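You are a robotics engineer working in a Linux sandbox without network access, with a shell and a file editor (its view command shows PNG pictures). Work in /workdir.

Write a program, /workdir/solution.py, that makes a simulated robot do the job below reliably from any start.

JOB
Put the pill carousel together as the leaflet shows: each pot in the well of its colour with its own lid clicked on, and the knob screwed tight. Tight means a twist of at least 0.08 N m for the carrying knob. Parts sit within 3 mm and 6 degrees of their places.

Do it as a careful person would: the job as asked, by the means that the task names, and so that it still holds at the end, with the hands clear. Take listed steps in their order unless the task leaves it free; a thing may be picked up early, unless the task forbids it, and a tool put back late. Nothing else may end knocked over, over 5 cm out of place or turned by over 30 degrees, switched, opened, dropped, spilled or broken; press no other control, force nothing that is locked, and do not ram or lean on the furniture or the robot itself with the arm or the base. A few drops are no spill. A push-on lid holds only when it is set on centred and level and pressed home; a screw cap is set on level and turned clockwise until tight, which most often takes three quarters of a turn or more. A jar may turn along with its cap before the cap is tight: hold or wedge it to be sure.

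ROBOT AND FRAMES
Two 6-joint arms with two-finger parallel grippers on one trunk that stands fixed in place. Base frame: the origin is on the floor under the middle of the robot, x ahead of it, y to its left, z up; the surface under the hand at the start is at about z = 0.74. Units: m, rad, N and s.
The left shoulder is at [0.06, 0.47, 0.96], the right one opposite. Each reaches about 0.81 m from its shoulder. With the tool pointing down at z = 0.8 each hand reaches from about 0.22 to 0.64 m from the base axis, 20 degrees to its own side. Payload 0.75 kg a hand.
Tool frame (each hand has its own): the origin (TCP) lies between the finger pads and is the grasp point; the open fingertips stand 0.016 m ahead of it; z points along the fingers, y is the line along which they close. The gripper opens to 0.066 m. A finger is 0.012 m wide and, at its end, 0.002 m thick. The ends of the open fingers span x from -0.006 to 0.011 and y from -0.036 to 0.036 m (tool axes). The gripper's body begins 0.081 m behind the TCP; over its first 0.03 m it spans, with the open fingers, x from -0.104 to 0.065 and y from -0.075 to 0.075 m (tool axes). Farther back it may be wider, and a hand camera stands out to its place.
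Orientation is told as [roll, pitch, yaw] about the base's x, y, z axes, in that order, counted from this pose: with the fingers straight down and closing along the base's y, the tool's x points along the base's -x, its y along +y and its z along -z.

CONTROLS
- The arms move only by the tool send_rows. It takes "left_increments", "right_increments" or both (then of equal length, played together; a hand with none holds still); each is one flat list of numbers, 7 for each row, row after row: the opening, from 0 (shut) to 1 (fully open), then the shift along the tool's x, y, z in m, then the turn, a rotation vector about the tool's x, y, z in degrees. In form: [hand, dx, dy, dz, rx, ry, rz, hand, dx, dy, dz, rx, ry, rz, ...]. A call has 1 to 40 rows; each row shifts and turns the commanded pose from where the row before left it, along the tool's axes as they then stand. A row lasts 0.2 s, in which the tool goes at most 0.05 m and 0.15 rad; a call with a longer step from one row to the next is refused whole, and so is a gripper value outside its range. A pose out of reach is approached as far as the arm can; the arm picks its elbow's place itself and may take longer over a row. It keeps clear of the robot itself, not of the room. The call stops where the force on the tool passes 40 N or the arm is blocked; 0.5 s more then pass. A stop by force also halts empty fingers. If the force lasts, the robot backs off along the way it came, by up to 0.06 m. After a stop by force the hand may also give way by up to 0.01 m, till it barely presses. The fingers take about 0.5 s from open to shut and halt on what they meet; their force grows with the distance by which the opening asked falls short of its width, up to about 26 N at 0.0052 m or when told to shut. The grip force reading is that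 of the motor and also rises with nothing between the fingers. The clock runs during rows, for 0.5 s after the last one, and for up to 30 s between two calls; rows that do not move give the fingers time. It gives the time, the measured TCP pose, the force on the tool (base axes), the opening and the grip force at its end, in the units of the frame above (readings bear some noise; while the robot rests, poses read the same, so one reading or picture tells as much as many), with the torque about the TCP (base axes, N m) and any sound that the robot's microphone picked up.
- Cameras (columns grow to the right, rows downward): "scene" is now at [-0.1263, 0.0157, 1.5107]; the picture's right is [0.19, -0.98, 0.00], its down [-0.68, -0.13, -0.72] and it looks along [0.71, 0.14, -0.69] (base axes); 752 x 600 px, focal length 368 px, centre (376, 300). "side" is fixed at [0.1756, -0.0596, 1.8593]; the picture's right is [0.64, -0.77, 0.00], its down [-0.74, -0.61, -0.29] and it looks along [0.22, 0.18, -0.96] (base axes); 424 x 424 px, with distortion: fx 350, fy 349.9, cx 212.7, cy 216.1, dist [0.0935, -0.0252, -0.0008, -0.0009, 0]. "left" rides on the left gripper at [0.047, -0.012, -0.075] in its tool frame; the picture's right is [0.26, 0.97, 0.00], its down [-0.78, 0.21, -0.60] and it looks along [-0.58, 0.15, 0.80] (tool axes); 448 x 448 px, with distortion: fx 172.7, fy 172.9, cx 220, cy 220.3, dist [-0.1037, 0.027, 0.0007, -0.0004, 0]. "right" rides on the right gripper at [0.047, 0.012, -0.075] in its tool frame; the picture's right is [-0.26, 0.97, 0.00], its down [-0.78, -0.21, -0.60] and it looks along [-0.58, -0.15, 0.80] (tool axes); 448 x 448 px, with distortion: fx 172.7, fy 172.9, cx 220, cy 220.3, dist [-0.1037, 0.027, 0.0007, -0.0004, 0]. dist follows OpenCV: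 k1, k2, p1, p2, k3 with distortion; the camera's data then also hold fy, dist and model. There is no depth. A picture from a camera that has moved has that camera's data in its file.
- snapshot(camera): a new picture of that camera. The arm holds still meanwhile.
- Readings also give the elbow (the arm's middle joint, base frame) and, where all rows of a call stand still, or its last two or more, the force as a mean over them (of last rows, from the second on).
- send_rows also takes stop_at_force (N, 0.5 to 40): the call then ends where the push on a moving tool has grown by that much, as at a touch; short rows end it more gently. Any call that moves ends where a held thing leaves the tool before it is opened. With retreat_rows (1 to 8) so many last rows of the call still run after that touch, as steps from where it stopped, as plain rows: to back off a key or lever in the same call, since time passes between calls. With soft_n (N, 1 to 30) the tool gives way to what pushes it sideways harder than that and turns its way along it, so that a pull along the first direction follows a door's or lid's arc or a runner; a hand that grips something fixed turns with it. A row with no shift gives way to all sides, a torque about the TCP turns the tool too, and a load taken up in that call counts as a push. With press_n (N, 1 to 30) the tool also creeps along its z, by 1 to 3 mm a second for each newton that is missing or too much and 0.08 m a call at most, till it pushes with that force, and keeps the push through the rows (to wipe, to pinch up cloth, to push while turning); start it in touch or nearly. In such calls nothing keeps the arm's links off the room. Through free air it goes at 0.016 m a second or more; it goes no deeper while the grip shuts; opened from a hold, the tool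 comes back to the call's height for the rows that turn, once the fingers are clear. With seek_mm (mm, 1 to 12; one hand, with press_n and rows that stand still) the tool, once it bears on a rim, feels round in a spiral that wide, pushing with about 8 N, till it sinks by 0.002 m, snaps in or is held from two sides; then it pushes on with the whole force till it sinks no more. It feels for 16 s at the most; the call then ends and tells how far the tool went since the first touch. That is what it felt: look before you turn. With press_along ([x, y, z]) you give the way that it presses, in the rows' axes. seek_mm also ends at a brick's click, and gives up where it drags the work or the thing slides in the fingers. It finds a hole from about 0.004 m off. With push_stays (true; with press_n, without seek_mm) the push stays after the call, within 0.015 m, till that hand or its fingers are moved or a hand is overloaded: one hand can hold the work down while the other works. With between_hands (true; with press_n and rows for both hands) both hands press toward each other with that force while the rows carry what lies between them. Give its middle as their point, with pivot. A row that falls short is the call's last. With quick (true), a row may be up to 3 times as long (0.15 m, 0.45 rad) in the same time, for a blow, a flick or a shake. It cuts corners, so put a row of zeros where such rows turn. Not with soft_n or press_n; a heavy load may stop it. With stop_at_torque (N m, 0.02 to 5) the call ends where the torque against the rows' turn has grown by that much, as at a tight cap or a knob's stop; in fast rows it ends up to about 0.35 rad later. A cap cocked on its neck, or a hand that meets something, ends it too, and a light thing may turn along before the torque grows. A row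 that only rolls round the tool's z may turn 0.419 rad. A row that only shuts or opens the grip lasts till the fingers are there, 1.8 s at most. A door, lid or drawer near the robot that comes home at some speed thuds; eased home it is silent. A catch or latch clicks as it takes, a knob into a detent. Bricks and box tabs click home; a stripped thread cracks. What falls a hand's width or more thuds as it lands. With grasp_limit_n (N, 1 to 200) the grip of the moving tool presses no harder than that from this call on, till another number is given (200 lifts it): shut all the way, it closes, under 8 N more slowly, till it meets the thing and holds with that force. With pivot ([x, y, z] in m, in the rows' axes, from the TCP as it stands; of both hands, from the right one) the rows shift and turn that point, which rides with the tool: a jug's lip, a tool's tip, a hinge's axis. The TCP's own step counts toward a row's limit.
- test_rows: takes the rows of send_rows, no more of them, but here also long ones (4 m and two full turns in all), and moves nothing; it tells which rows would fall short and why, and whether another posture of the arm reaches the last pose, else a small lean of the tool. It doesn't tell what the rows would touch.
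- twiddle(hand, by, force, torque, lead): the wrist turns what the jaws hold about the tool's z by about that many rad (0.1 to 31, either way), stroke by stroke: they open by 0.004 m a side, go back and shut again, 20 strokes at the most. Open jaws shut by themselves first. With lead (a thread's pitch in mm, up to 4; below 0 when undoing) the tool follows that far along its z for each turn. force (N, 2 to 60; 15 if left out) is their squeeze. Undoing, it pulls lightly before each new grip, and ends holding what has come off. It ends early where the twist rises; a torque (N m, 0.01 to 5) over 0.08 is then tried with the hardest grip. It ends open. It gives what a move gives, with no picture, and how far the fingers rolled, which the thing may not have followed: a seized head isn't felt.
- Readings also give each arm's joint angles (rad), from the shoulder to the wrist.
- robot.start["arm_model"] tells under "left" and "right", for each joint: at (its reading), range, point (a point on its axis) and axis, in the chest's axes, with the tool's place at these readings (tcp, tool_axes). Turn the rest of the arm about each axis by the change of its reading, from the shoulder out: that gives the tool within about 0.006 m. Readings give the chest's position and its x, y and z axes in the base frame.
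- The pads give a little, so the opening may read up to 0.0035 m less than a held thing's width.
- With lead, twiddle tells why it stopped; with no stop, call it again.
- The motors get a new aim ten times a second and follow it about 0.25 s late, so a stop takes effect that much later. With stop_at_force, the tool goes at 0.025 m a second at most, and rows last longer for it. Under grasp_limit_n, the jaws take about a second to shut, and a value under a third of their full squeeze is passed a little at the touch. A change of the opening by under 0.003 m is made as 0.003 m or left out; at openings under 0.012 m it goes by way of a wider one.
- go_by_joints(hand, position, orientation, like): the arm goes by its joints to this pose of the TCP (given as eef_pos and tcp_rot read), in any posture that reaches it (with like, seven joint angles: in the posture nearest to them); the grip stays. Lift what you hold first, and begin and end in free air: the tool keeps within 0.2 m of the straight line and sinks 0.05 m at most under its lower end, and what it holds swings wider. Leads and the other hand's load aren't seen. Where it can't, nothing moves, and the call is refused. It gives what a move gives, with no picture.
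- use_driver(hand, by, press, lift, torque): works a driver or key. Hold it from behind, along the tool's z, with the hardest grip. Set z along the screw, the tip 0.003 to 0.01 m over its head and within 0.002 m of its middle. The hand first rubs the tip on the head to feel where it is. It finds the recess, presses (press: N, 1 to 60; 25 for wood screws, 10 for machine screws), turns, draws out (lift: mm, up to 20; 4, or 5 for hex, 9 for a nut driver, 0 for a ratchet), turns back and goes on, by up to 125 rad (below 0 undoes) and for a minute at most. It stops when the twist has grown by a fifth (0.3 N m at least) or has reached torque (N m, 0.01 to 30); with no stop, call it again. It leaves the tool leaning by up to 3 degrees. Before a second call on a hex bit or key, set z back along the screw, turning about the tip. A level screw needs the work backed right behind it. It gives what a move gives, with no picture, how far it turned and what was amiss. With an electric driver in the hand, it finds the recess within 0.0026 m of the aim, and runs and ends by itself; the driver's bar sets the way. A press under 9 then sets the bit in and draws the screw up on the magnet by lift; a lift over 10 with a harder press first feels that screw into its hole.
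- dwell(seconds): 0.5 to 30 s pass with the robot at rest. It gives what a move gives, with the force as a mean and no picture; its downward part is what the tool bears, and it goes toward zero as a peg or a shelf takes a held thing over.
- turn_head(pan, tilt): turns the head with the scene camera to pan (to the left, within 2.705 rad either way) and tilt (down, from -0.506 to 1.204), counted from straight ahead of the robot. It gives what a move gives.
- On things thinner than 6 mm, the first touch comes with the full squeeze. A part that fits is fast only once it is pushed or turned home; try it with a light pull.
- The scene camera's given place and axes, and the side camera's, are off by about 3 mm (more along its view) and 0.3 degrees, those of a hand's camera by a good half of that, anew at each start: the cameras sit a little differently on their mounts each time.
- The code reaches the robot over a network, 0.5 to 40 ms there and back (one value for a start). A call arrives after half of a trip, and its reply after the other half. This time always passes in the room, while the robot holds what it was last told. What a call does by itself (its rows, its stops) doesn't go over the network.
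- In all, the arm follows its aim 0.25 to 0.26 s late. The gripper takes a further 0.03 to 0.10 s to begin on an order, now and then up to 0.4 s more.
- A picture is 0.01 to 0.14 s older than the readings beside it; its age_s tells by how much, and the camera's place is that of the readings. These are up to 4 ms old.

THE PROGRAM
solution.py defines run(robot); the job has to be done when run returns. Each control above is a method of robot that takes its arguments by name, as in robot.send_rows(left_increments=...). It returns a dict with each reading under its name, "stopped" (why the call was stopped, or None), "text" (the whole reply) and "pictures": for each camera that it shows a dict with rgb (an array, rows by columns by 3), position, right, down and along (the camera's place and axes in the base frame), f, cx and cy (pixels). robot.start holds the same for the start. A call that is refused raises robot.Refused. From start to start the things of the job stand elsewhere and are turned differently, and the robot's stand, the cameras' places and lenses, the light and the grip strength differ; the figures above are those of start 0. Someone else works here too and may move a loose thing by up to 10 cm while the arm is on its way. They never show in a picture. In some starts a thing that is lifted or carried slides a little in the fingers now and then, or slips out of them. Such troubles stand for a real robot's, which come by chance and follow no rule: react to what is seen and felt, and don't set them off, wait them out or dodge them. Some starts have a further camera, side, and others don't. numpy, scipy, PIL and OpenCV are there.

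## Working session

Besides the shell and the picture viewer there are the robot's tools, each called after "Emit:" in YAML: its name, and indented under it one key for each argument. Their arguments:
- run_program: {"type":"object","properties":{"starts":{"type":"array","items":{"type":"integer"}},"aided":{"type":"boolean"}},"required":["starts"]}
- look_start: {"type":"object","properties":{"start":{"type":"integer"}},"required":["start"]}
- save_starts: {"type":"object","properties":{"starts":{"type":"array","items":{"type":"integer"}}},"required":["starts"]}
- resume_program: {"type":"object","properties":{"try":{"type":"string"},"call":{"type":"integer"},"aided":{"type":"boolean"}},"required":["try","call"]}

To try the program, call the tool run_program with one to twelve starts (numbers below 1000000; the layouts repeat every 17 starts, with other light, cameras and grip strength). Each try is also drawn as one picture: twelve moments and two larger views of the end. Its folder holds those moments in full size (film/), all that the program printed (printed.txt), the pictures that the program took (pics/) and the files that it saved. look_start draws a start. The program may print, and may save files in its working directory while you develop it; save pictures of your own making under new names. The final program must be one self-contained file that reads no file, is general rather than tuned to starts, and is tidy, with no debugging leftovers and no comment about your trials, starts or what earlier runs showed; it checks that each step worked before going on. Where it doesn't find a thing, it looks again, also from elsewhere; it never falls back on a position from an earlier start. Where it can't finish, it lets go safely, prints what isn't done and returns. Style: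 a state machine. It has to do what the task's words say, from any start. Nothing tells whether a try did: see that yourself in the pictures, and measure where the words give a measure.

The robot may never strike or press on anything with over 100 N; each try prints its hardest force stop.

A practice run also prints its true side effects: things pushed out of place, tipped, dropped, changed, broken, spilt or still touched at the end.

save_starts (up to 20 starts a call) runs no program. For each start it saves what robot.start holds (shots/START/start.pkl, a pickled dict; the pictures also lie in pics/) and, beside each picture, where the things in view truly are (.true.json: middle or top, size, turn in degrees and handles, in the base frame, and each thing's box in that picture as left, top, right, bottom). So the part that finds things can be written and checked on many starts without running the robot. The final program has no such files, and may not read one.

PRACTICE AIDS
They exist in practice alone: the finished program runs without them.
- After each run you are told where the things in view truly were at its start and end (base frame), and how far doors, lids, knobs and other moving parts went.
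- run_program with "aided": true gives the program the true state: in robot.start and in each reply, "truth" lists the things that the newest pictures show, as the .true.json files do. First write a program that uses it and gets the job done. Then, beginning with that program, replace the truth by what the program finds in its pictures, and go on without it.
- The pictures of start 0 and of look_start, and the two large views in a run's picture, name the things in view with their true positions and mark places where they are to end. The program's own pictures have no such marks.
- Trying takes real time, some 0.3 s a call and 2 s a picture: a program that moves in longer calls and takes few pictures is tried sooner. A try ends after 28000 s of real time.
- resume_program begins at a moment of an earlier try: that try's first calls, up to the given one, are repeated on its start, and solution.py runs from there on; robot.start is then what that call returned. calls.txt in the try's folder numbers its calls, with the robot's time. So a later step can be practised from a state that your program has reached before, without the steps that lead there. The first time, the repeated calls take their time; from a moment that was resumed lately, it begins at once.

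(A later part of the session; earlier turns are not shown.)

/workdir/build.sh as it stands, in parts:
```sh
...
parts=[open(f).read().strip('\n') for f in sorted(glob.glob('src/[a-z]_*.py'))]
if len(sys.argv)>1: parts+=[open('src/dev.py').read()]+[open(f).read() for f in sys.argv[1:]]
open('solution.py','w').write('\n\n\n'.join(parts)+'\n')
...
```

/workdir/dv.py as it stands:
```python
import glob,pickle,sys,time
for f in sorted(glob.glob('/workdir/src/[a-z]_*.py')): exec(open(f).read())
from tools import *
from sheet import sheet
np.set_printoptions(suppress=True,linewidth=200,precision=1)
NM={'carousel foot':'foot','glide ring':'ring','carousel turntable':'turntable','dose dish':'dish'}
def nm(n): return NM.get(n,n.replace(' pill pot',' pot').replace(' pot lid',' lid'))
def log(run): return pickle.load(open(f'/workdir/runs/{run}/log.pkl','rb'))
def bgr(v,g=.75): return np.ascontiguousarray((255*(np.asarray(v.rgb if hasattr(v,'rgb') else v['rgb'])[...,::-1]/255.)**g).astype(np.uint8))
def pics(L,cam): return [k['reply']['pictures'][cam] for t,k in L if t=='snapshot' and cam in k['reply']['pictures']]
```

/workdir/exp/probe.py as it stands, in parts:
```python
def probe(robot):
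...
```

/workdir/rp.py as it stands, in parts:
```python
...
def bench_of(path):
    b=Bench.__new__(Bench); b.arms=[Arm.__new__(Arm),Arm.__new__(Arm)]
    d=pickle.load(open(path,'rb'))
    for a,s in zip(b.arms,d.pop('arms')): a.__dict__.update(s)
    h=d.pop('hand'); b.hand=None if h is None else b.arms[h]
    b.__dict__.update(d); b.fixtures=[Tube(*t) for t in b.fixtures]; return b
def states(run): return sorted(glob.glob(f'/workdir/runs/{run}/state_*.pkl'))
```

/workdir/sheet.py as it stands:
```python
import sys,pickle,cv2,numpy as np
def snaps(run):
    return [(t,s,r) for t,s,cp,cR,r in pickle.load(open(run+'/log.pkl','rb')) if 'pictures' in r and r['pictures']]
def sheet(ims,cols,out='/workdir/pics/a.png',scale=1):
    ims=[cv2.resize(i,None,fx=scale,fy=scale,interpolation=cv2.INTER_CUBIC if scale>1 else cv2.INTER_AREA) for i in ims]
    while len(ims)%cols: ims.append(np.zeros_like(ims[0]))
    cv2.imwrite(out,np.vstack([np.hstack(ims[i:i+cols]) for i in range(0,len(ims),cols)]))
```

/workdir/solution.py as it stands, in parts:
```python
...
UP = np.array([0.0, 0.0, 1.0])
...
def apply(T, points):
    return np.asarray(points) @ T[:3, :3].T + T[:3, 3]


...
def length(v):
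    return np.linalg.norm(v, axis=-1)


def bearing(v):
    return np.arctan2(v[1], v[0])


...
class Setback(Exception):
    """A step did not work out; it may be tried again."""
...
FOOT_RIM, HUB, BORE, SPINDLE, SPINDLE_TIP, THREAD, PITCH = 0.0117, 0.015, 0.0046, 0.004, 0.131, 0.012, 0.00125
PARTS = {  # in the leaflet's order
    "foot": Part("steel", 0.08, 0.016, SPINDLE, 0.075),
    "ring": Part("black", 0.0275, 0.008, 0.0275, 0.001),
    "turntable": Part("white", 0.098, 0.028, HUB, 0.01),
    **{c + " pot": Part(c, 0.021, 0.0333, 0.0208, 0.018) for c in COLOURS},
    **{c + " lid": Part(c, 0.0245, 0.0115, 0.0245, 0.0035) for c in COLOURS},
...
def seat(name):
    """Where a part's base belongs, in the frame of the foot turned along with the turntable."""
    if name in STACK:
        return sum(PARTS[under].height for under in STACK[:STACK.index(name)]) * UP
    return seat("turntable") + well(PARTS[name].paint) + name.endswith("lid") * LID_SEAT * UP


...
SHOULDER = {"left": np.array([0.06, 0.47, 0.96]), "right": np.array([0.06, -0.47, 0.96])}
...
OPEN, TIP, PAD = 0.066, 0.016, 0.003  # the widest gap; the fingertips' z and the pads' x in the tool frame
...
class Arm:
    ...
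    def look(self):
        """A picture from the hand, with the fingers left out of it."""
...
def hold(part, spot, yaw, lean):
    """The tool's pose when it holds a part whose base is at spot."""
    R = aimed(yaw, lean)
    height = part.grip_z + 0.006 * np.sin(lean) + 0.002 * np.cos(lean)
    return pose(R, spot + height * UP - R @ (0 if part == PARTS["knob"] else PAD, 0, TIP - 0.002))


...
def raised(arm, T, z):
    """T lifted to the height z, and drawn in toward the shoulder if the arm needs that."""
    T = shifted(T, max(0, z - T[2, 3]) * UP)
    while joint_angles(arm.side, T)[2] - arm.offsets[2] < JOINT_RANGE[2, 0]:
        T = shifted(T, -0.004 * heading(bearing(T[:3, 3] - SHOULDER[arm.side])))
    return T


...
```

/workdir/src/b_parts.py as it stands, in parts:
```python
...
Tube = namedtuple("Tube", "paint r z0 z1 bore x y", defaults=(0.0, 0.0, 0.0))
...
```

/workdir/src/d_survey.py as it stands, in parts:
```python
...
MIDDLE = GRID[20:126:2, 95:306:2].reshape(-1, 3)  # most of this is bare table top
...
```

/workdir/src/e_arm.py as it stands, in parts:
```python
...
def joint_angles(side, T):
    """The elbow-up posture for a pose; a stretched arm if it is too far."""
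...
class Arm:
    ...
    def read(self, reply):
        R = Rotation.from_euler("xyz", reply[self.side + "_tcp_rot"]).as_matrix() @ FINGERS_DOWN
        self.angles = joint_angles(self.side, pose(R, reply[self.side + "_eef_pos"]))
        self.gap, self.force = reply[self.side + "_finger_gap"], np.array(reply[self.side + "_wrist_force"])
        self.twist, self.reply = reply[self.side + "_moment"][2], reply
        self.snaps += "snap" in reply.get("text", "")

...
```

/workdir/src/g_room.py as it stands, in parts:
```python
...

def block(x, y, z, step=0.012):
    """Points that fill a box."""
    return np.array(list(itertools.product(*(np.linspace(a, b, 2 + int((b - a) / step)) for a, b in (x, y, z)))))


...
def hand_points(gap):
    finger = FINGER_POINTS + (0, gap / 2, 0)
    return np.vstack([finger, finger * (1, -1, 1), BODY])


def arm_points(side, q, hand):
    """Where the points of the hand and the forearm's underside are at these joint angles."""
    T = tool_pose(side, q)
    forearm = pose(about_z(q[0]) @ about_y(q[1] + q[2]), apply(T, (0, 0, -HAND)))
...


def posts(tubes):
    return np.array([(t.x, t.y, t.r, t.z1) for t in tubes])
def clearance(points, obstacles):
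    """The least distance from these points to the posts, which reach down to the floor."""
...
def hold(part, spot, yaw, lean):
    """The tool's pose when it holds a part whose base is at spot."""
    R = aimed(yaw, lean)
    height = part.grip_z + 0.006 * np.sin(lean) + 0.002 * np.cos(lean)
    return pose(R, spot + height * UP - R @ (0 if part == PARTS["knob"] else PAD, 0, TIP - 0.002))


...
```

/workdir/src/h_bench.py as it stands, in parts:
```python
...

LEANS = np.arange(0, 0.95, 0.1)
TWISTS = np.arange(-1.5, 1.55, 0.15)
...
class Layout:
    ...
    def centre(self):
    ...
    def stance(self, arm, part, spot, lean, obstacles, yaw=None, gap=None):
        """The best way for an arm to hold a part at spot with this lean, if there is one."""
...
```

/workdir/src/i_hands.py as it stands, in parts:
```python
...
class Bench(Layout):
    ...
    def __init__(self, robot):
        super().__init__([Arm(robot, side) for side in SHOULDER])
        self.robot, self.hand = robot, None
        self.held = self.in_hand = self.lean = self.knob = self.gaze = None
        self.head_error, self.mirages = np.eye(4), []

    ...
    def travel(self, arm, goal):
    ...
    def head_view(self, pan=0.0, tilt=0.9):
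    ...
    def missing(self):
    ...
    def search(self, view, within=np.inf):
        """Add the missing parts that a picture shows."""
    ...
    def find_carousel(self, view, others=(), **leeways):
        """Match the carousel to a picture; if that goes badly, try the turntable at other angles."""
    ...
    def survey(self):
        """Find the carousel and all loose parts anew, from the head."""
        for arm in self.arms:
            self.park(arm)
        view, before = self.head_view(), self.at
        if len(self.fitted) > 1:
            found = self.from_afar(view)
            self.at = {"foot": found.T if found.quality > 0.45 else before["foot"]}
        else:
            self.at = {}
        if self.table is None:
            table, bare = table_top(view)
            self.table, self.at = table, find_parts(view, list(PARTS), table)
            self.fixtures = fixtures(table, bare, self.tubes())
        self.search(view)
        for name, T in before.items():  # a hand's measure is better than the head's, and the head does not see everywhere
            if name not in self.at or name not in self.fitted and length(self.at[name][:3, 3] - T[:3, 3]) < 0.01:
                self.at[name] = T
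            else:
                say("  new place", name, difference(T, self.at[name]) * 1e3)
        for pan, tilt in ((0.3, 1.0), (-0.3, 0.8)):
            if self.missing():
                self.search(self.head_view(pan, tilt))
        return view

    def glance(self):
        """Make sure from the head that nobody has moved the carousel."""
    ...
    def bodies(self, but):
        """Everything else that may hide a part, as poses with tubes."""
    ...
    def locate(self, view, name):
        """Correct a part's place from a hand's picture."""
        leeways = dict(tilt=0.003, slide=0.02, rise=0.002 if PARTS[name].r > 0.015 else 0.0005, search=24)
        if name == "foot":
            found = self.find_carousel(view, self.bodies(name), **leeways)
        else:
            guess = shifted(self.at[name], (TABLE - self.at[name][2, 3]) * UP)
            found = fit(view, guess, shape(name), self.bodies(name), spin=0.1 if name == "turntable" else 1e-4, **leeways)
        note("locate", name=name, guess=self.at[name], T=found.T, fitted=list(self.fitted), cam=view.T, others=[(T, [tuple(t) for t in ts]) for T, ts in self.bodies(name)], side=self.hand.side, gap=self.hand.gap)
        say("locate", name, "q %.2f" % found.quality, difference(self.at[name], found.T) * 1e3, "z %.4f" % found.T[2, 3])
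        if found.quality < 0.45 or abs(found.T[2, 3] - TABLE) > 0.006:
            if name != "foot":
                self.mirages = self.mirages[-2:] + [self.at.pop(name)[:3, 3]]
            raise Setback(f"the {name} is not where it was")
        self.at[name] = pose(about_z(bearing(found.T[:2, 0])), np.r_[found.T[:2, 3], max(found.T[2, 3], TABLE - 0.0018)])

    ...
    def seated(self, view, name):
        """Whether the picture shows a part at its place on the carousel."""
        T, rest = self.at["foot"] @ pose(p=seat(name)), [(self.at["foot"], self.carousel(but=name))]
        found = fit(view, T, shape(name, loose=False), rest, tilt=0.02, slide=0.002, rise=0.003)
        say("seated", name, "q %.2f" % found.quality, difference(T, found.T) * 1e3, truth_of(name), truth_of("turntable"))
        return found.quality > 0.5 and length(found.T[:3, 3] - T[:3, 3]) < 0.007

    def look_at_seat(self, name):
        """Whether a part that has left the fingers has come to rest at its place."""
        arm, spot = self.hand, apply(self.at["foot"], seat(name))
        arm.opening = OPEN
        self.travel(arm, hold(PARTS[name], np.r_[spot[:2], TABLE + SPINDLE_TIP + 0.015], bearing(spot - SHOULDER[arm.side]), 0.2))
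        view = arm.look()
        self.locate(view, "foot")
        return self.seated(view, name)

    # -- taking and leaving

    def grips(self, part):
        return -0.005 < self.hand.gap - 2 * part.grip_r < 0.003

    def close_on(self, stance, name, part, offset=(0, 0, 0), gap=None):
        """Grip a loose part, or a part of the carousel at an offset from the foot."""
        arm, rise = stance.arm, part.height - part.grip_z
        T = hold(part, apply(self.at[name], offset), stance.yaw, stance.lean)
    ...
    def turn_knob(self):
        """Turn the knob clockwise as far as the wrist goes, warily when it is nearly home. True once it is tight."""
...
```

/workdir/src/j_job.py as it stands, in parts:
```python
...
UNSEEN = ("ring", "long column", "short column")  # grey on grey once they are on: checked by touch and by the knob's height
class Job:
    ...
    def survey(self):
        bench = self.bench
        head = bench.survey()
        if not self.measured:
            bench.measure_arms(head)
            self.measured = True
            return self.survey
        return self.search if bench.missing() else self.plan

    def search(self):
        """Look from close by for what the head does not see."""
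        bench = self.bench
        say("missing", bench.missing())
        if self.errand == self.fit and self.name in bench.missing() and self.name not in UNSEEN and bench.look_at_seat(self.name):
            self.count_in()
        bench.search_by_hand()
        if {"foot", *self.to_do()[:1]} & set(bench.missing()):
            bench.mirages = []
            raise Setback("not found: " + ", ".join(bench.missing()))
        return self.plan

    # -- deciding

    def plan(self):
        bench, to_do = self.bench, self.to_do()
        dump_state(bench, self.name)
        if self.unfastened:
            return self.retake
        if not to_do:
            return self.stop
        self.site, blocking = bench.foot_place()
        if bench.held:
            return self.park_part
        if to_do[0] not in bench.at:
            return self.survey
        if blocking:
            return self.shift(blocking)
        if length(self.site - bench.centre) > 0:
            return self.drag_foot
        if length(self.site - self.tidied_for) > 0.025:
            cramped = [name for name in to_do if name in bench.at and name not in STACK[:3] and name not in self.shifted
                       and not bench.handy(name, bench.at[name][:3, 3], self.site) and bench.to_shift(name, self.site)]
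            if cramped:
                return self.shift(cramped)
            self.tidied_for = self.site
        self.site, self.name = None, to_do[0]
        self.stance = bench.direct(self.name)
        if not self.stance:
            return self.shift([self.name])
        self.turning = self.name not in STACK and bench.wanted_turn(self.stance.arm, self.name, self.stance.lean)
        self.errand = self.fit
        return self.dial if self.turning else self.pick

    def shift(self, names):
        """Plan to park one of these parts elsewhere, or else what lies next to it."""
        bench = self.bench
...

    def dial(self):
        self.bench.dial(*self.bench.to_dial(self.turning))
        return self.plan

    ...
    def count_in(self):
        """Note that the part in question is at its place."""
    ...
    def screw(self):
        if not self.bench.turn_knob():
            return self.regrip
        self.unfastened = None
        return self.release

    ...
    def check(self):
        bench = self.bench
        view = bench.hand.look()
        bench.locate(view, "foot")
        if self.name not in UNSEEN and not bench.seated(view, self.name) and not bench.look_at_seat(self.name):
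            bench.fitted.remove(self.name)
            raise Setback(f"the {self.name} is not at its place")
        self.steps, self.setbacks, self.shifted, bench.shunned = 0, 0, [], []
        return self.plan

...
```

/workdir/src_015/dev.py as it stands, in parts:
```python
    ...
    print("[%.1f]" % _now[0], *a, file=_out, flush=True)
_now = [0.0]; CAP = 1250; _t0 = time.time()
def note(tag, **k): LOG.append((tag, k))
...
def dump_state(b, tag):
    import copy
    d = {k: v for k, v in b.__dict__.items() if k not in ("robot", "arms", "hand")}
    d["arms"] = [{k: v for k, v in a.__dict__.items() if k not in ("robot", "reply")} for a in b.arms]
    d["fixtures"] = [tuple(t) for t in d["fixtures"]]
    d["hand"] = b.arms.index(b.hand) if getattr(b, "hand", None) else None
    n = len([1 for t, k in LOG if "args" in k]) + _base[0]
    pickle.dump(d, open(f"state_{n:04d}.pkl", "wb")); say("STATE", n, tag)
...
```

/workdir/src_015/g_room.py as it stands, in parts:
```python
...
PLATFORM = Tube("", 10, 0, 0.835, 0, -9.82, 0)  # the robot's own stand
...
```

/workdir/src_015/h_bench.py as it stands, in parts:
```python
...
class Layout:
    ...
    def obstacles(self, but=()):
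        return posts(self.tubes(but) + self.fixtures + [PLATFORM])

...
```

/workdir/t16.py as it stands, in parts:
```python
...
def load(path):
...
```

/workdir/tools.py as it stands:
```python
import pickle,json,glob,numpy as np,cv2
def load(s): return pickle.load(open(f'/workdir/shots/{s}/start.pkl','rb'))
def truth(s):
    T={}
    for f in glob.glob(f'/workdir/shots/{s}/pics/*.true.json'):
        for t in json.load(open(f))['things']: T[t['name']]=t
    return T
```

```bash
cd /workdir && cat > t29.py <<'E'
exec(open('dv.py').read())
import re
np.set_printoptions(precision=3)
O=pickle.load(open('runs/016_start10/probe.pkl','rb'));old=posts([Tube("",10,0,.835,0,-9.82,0)])
for side,x,y,tw,lean,Ts,r in O:
    m=re.search(r"row (\d+): the arm would meet",r)
    if m:
        T=Ts[int(m[1])-1];pts=arm_points(side,joint_angles(side,T),hand_points(.066));c=[clearance(p[None],old) for p in pts];k=np.argmin(c)
        print(side[0],x,y,tw,lean,'hit at lift %.3f'%(T[2,3]-Ts[-1][2,3]-.028),'old clearance %.4f'%c[k],k,pts[k])
    else:
        pts=arm_points(side,joint_angles(side,Ts[-1]),hand_points(.066));print(side[0],x,y,tw,lean,'   free %.4f'%clearance(pts,old),'' if 'every' in r else r[:90])
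E
python3 t29.py
```

```text
r 0.26 -0.55 0 0    free 0.0276 
r 0.26 -0.55 1.5 0    free 0.0164 
r 0.26 -0.55 -1.5 0    free 0.0144 
r 0.26 -0.55 1.5 0.5 hit at lift 0.014 old clearance 0.0001 424 [ 0.164 -0.575  0.834]
r 0.26 -0.38 0 0    free 0.0201 
r 0.26 -0.38 1.5 0    free 0.0062 
r 0.26 -0.38 -1.5 0    free 0.0105 
r 0.26 -0.38 1.5 0.5    free 0.0229 
r 0.22 -0.32 0 0 hit at lift 0.053 old clearance -0.0025 19 [ 0.172 -0.295  0.833]
r 0.22 -0.32 1.5 0 hit at lift 0.065 old clearance 0.0019 69 [ 0.176 -0.339  0.833]
r 0.22 -0.32 -1.5 0 hit at lift 0.053 old clearance -0.0023 97 [ 0.172 -0.345  0.833]
r 0.22 -0.32 1.5 0.5 hit at lift 0.029 old clearance 0.0050 75 [ 0.178 -0.363  0.839]
r 0.24 -0.32 0 0    free -0.0018 
r 0.24 -0.32 1.5 0 hit at lift 0.029 old clearance 0.0035 76 [ 0.176 -0.335  0.838]
r 0.24 -0.32 -1.5 0 hit at lift -0.004 old clearance -0.0037 383 [ 0.17  -0.357  0.825]
r 0.24 -0.32 1.5 0.5    free 0.0146 
r 0.26 -0.32 0 0    free 0.0205 
r 0.26 -0.32 1.5 0    free -0.0035 
r 0.26 -0.32 -1.5 0    free 0.0144 
r 0.26 -0.32 1.5 0.5    free 0.0310 
r 0.2 -0.2 0 0 hit at lift 0.080 old clearance -0.0115 13 [ 0.165 -0.19   0.823]
r 0.2 -0.2 1.5 0 hit at lift 0.080 old clearance -0.0039 66 [ 0.174 -0.228  0.829]
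r 0.2 -0.2 -1.5 0 hit at lift 0.077 old clearance -0.0025 93 [ 0.174 -0.233  0.833]
r 0.2 -0.2 1.5 0.5 hit at lift 0.080 old clearance -0.0013 65 [ 0.176 -0.227  0.829]
r 0.22 -0.2 0 0 hit at lift 0.065 old clearance -0.0025 17 [ 0.173 -0.189  0.833]
r 0.22 -0.2 1.5 0 hit at lift 0.053 old clearance 0.0000 71 [ 0.177 -0.233  0.833]
r 0.22 -0.2 -1.5 0 hit at lift 0.032 old clearance -0.0046 100 [ 0.173 -0.241  0.829]
r 0.22 -0.2 1.5 0.5    free 0.0118 
r 0.24 -0.2 0 0 hit at lift 0.023 old clearance -0.0025 24 [ 0.173 -0.189  0.832]
r 0.24 -0.2 1.5 0 hit at lift -0.019 old clearance -0.0095 429 [ 0.169 -0.107  0.825]
r 0.24 -0.2 -1.5 0    free -0.0048 
r 0.24 -0.2 1.5 0.5    free 0.0190 
r 0.26 -0.2 0 0    free 0.0073 
r 0.26 -0.2 1.5 0 hit at lift -0.022 old clearance -0.0125 441 [ 0.164 -0.138  0.822]
r 0.26 -0.2 -1.5 0    free 0.0157 
r 0.26 -0.2 1.5 0.5    free 0.0262 
r 0.2 -0.05 0 0 hit at lift 0.080 old clearance -0.0115 0 [ 0.166 -0.046  0.824]
r 0.2 -0.05 1.5 0 hit at lift 0.077 old clearance -0.0025 67 [ 0.176 -0.084  0.833]
r 0.2 -0.05 -1.5 0 hit at lift 0.059 old clearance -0.0052 95 [ 0.174 -0.091  0.826]
r 0.2 -0.05 1.5 0.5    free 0.0010 
r 0.2 -0.05 0 0.3 hit at lift 0.080 old clearance -0.0118 0 [ 0.167 -0.045  0.823]
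r 0.22 -0.05 0 0 hit at lift 0.071 old clearance -0.0025 16 [ 0.175 -0.047  0.832]
r 0.22 -0.05 1.5 0 hit at lift 0.041 old clearance -0.0013 73 [ 0.178 -0.092  0.833]
r 0.22 -0.05 -1.5 0 hit at lift 0.002 old clearance -0.0064 103 [ 0.173 -0.102  0.817]
r 0.22 -0.05 1.5 0.5    free 0.0118 
r 0.22 -0.05 0 0.3 hit at lift 0.074 old clearance -0.0027 15 [ 0.177 -0.048  0.828]
r 0.24 -0.05 0 0 hit at lift 0.026 old clearance -0.0048 23 [ 0.175 -0.051  0.829]
r 0.24 -0.05 1.5 0 hit at lift -0.022 old clearance -0.0125 429 [0.153 0.028 0.822]
r 0.24 -0.05 -1.5 0    free -0.0073 
r 0.24 -0.05 1.5 0.5    free 0.0190 
r 0.24 -0.05 0 0.3 hit at lift 0.044 old clearance -0.0049 21 [ 0.175 -0.06   0.829]
r 0.26 -0.05 0 0    free 0.0020 
r 0.26 -0.05 1.5 0 hit at lift -0.022 old clearance -0.0125 437 [0.162 0.006 0.822]
r 0.26 -0.05 -1.5 0    free 0.0127 
r 0.26 -0.05 1.5 0.5    free 0.0262 
r 0.26 -0.05 0 0.3 hit at lift 0.005 old clearance -0.0082 425 [ 0.172 -0.059  0.826]
l 0.2 0.2 0 0 hit at lift 0.080 old clearance -0.0115 91 [0.165 0.19  0.823]
l 0.2 0.2 1.5 0 hit at lift 0.077 old clearance -0.0025 15 [0.174 0.233 0.833]
l 0.2 0.2 -1.5 0 hit at lift 0.080 old clearance -0.0039 144 [0.174 0.228 0.829]
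l 0.2 0.2 1.5 0.5 hit at lift 0.080 old clearance -0.0033 2 [0.174 0.225 0.832]
l 0.22 0.2 0 0 hit at lift 0.065 old clearance -0.0025 95 [0.173 0.189 0.833]
l 0.22 0.2 1.5 0 hit at lift 0.032 old clearance -0.0046 22 [0.173 0.241 0.829]
l 0.22 0.2 -1.5 0 hit at lift 0.053 old clearance 0.0000 149 [0.177 0.233 0.833]
l 0.22 0.2 1.5 0.5 hit at lift 0.062 old clearance -0.0041 18 [0.173 0.231 0.827]
l 0.24 0.2 0 0 hit at lift 0.023 old clearance -0.0025 102 [0.173 0.189 0.832]
l 0.24 0.2 1.5 0    free -0.0048 
l 0.24 0.2 -1.5 0 hit at lift -0.019 old clearance -0.0095 429 [0.132 0.155 0.825]
l 0.24 0.2 1.5 0.5 hit at lift 0.047 old clearance -0.0059 22 [0.171 0.227 0.829]
l 0.26 0.2 0 0    free 0.0073 
l 0.26 0.2 1.5 0    free 0.0157 
l 0.26 0.2 -1.5 0 hit at lift -0.022 old clearance -0.0125 429 [0.155 0.149 0.822]
l 0.26 0.2 1.5 0.5 hit at lift 0.011 old clearance -0.0158 616 [0.163 0.167 0.811]
```

```bash
cd /workdir && python3 - <<'E'
def sub(p,*pairs):
    s=open(p).read()
    for a,b in pairs:
        assert s.count(a)==1,(p,a,s.count(a))
        s=s.replace(a,b)
    open(p,'w').write(s)
s=open('src/g_room.py').read();a=s[s.index('STAND ='):s.index('\n\n\ndef block')]
sub('src/g_room.py',(a,'''PLATFORM = Tube("", 1000, 0, 0.838, 0, 0.18 - 1000, 0)  # the robot's own stand, whose front edge is straight'''),('0.006 * np.sin(lean)','0.006 * abs(np.sin(lean))'))
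s=open('src/h_bench.py').read().replace('STAND','[PLATFORM]').replace('np.arange(0, 0.95, 0.1)','np.arange(-2, 10) / 10');open('src/h_bench.py','w').write(s)
E
(OMP_NUM_THREADS=1 timeout 560 python3 t14.py 0 1 2 3 4 5 6 7 8 > /tmp/a.txt 2>&1 &) ; OMP_NUM_THREADS=1 timeout 560 python3 t14.py 9 10 11 12 13 14 15 16 > /tmp/b.txt 2>&1; sleep 10; cat /tmp/a.txt /tmp/b.txt
```

```text
0: [orange lid L1] [pink lid L2] [long column L2] drag0.16 L1 L2 d R3 R3 R4 [red pot L6] d L2 R3 R3 R3 d L3 R4 d L4 R5 d L4 R4 R5 L2 L0 L1 [knob L2] L0  8s/0
1: drag0.10 L2 L2 L2 R4 R5 R3 R3 R3 R3 R2 d R5 R5 R5 R5 R4 R5 L2 L1 L1 [knob R1] L0  4s/0
2: [ring L2] drag0.13 L2 L2 d R2 R3 R5 R3 R3 R2 R3 R2 R4 R4 R5 R4 R5 R5 L5 L1 L2 L0  3s/0
3: [ring R2] [dish L1] drag0.16 R3 L2 R2 R2 R2 R5 R3 R3 R3 R2 R5 R5 R5 R4 R5 R5 R3 L2 L1 [knob R2] L0  3s/0
4: drag0.02 R5 L2 d R1 R3 R3 R3 R3 R2 R3 R1 R5 R4 R5 R5 R5 R5 L3 L0 L1 L0  3s/0
5: [long column L2] drag0.14 L1 L2 d R3 R3 d L3 [red pot R8] d R3 d L3 R4 R4 R3 R4 R5 R5 R4 R4 R5 L1 L1 L0 L0  5s/0
6: drag0.05 [knob L6] L2 L2 d R4 d R4 d R5 R5 R4 d R4 d R4 d R3 d R5 R5 R4 d R4 d R5 R5 L2 L1 L0 L0  6s/0
7: drag0.03 L2 L1 d R2 R2 R3 R6 R4 R3 R2 R1 R5 R4 R5 R4 R5 R4 L2 L3 L1 L0  4s/0
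8: [ring L1] [long column L2] drag0.14 L2 L2 d R2 R3 R2 d L2 R4 R4 R6 R4 R5 R5 R5 R4 R5 R5 L2 L1 L1 [knob R1] L0  5s/1
9: drag0.04 L2 L2 d R2 d R3 R4 R3 R3 R3 R3 R3 d L4 R4 R5 ?d R5 R5 L1 L1 L0 [knob R2] L0  4s/0
10: [short column L2] drag0.06 L1 L1 d R2 d R3 R3 d L4 R3 R3 R3 R4 R5 R4 [red lid R-1] d R4 d L4 R4 R5 L1 L0 L2 L0  5s/0
11: [ring L2] drag0.12 L2 L2 d R2 R5 R3 R3 R3 R3 R3 R2 R5 R4 R4 R5 R5 R5 L1 L2 L2 [knob R1] L0  5s/1
12: [ring L1] [red pot R2] drag0.15 L1 L2 d R1 R5 R2 R3 R3 R3 R3 R1 R5 R5 R4 R4 R4 R4 L1 L2 L1 [knob L5] L0  27s/24
13: [ring L2] drag0.13 L3 L2 d R2 [yellow pot R7] d R3 d L3 L3 [pink pot R7] R3 R3 R3 R2 R4 d L4 R5 R4 R5 R5 L2 L2 L0 L0(c7)  6s/0
14: [ring L2] drag0.12 L1 L2 d R3 R3 R3 R3 R3 R5 R4 R2 d R4 R4 R5 R4 R5 R5 L2 L1 L0 [knob R5] L0  3s/0
15: drag0.10 L2 L2 d R2 [yellow pot R8] d R3 R3 R3 R3 R3 R4 R2 R5 R4 R5 d L4 R5 R5 L2 L1 L1 L0  5s/0
16: drag0.03 L1 L2 d R2 R2 R5 d L4 R3 R2 R3 R2 R4 R4 R5 R4 R4 R5 L3 L1 L2 [knob R2] L0  6s/2
```

```bash
cd /workdir && python3 - <<'E'
def sub(p,*pairs):
    s=open(p).read()
    for a,b in pairs:
        assert s.count(a)==1,(p,a,s.count(a))
        s=s.replace(a,b)
    open(p,'w').write(s)
sub('src/h_bench.py',('np.arange(-2, 10) / 10','np.arange(-2, 11) / 10'))
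s=open('src/i_hands.py').read()
a=s[s.index('    def look_at_seat'):s.index('    # -- taking and leaving')]
sub('src/i_hands.py',(a,'''    def look_over(self, arm, name):
        """Take an empty hand over a part's place on the carousel, and measure the carousel from there."""
        spot = apply(self.at["foot"], seat(name) * (1, 1, 0) + (SPINDLE_TIP + 0.015) * UP)
        arm.opening = OPEN
        self.travel(arm, raised(arm, hold(PARTS[name], spot, bearing(spot - SHOULDER[arm.side]), 0.2), 0))
        view = arm.look()
        self.locate(view, "foot")
        return view

'''),
 ('rest, tilt=0.02, slide=0.002, rise=0.003)','rest, tilt=0.02, slide=0.002, rise=0.003, search=6)'),
 ('length(found.T[:3, 3] - T[:3, 3]) < 0.007','length(found.T[:3, 3] - T[:3, 3]) < 0.011'),
 ('self.knob = self.gaze = None','self.knob = self.gaze = self.measured_by = None'),
 ('''            found = self.find_carousel(view, self.bodies(name), **leeways)
''','''            found, self.measured_by = self.find_carousel(view, self.bodies(name), **leeways), self.hand
'''),
 ('''        view, before = self.head_view(), self.at
''','''        view, before, self.measured_by = self.head_view(), self.at, None
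'''))
sub('src/j_job.py',
 ('''        if self.errand == self.fit and self.name in bench.missing() and self.name not in UNSEEN and bench.look_at_seat(self.name):
            self.count_in()
''','''        if self.errand == self.fit and self.name in bench.missing() and self.name not in UNSEEN and self.at_its_place():
            self.count_in()
'''),
 ('''    # -- deciding
''','''    def at_its_place(self):
        return self.bench.seated(self.bench.look_over(self.bench.hand, self.name), self.name)

    # -- deciding
'''),
 ('and not bench.look_at_seat(self.name):','and not self.at_its_place():'),
 ('''        self.errand = self.fit
        return self.dial if self.turning else self.pick
''','''        self.errand = self.fit
        if self.name == "turntable" and bench.measured_by is not self.stance.arm:
            return self.measure_foot
        return self.dial if self.turning else self.pick
'''),
 ('''    def dial(self):''','''    def measure_foot(self):
        """The turntable, once picked up, hides the foot from the hand's camera."""
        self.bench.look_over(self.stance.arm, self.name)
        return self.plan

    def dial(self):'''),
 ('''        if not self.bench.turn_knob():
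            return self.regrip
        self.unfastened = None
''','''        bench = self.bench
        if not bench.turn_knob():
            return self.regrip
        if bench.knob[2] - bench.centre[2] > seat("knob")[2] + 0.0045:
            raise Setback("the knob is stuck above its place")
        self.unfastened = None
'''))
s=open('src/dev.py').read()
s=s.replace('''if k not in ("robot", "arms", "hand")}''','''if k not in ("robot", "arms", "hand", "measured_by")}''').replace('CAP = 1250','CAP = 1500')
open('src/dev.py','w').write(s)
E
echo 'def run(robot): dev_run(robot, lambda r: Job(r).run())' > exp/full.py; ./build.sh exp/full.py; python3 -m pyflakes solution.py 2>/dev/null | head; grep -h "tight" runs/015_start*/dev.txt
```

```text
1766 solution.py
[993.3] tight 0.34 [  0.     0.   119.08]
[809.7] tight 0.27 [  0.     0.   118.47]
[904.9] tight 0.38 [  0.     0.   119.12]
[852.1] tight 0.34 [  0.     0.   118.83]
[861.6] tight 0.31 [  0.     0.   120.05]
[888.0] tight 0.33 [  0.     0.   119.57]
[863.0] tight 0.55 [  0.    0.  118.6]
[829.6] tight 0.4 [  0.     0.   119.71]
[917.4] tight 0.4 [  0.     0.   120.17]
```

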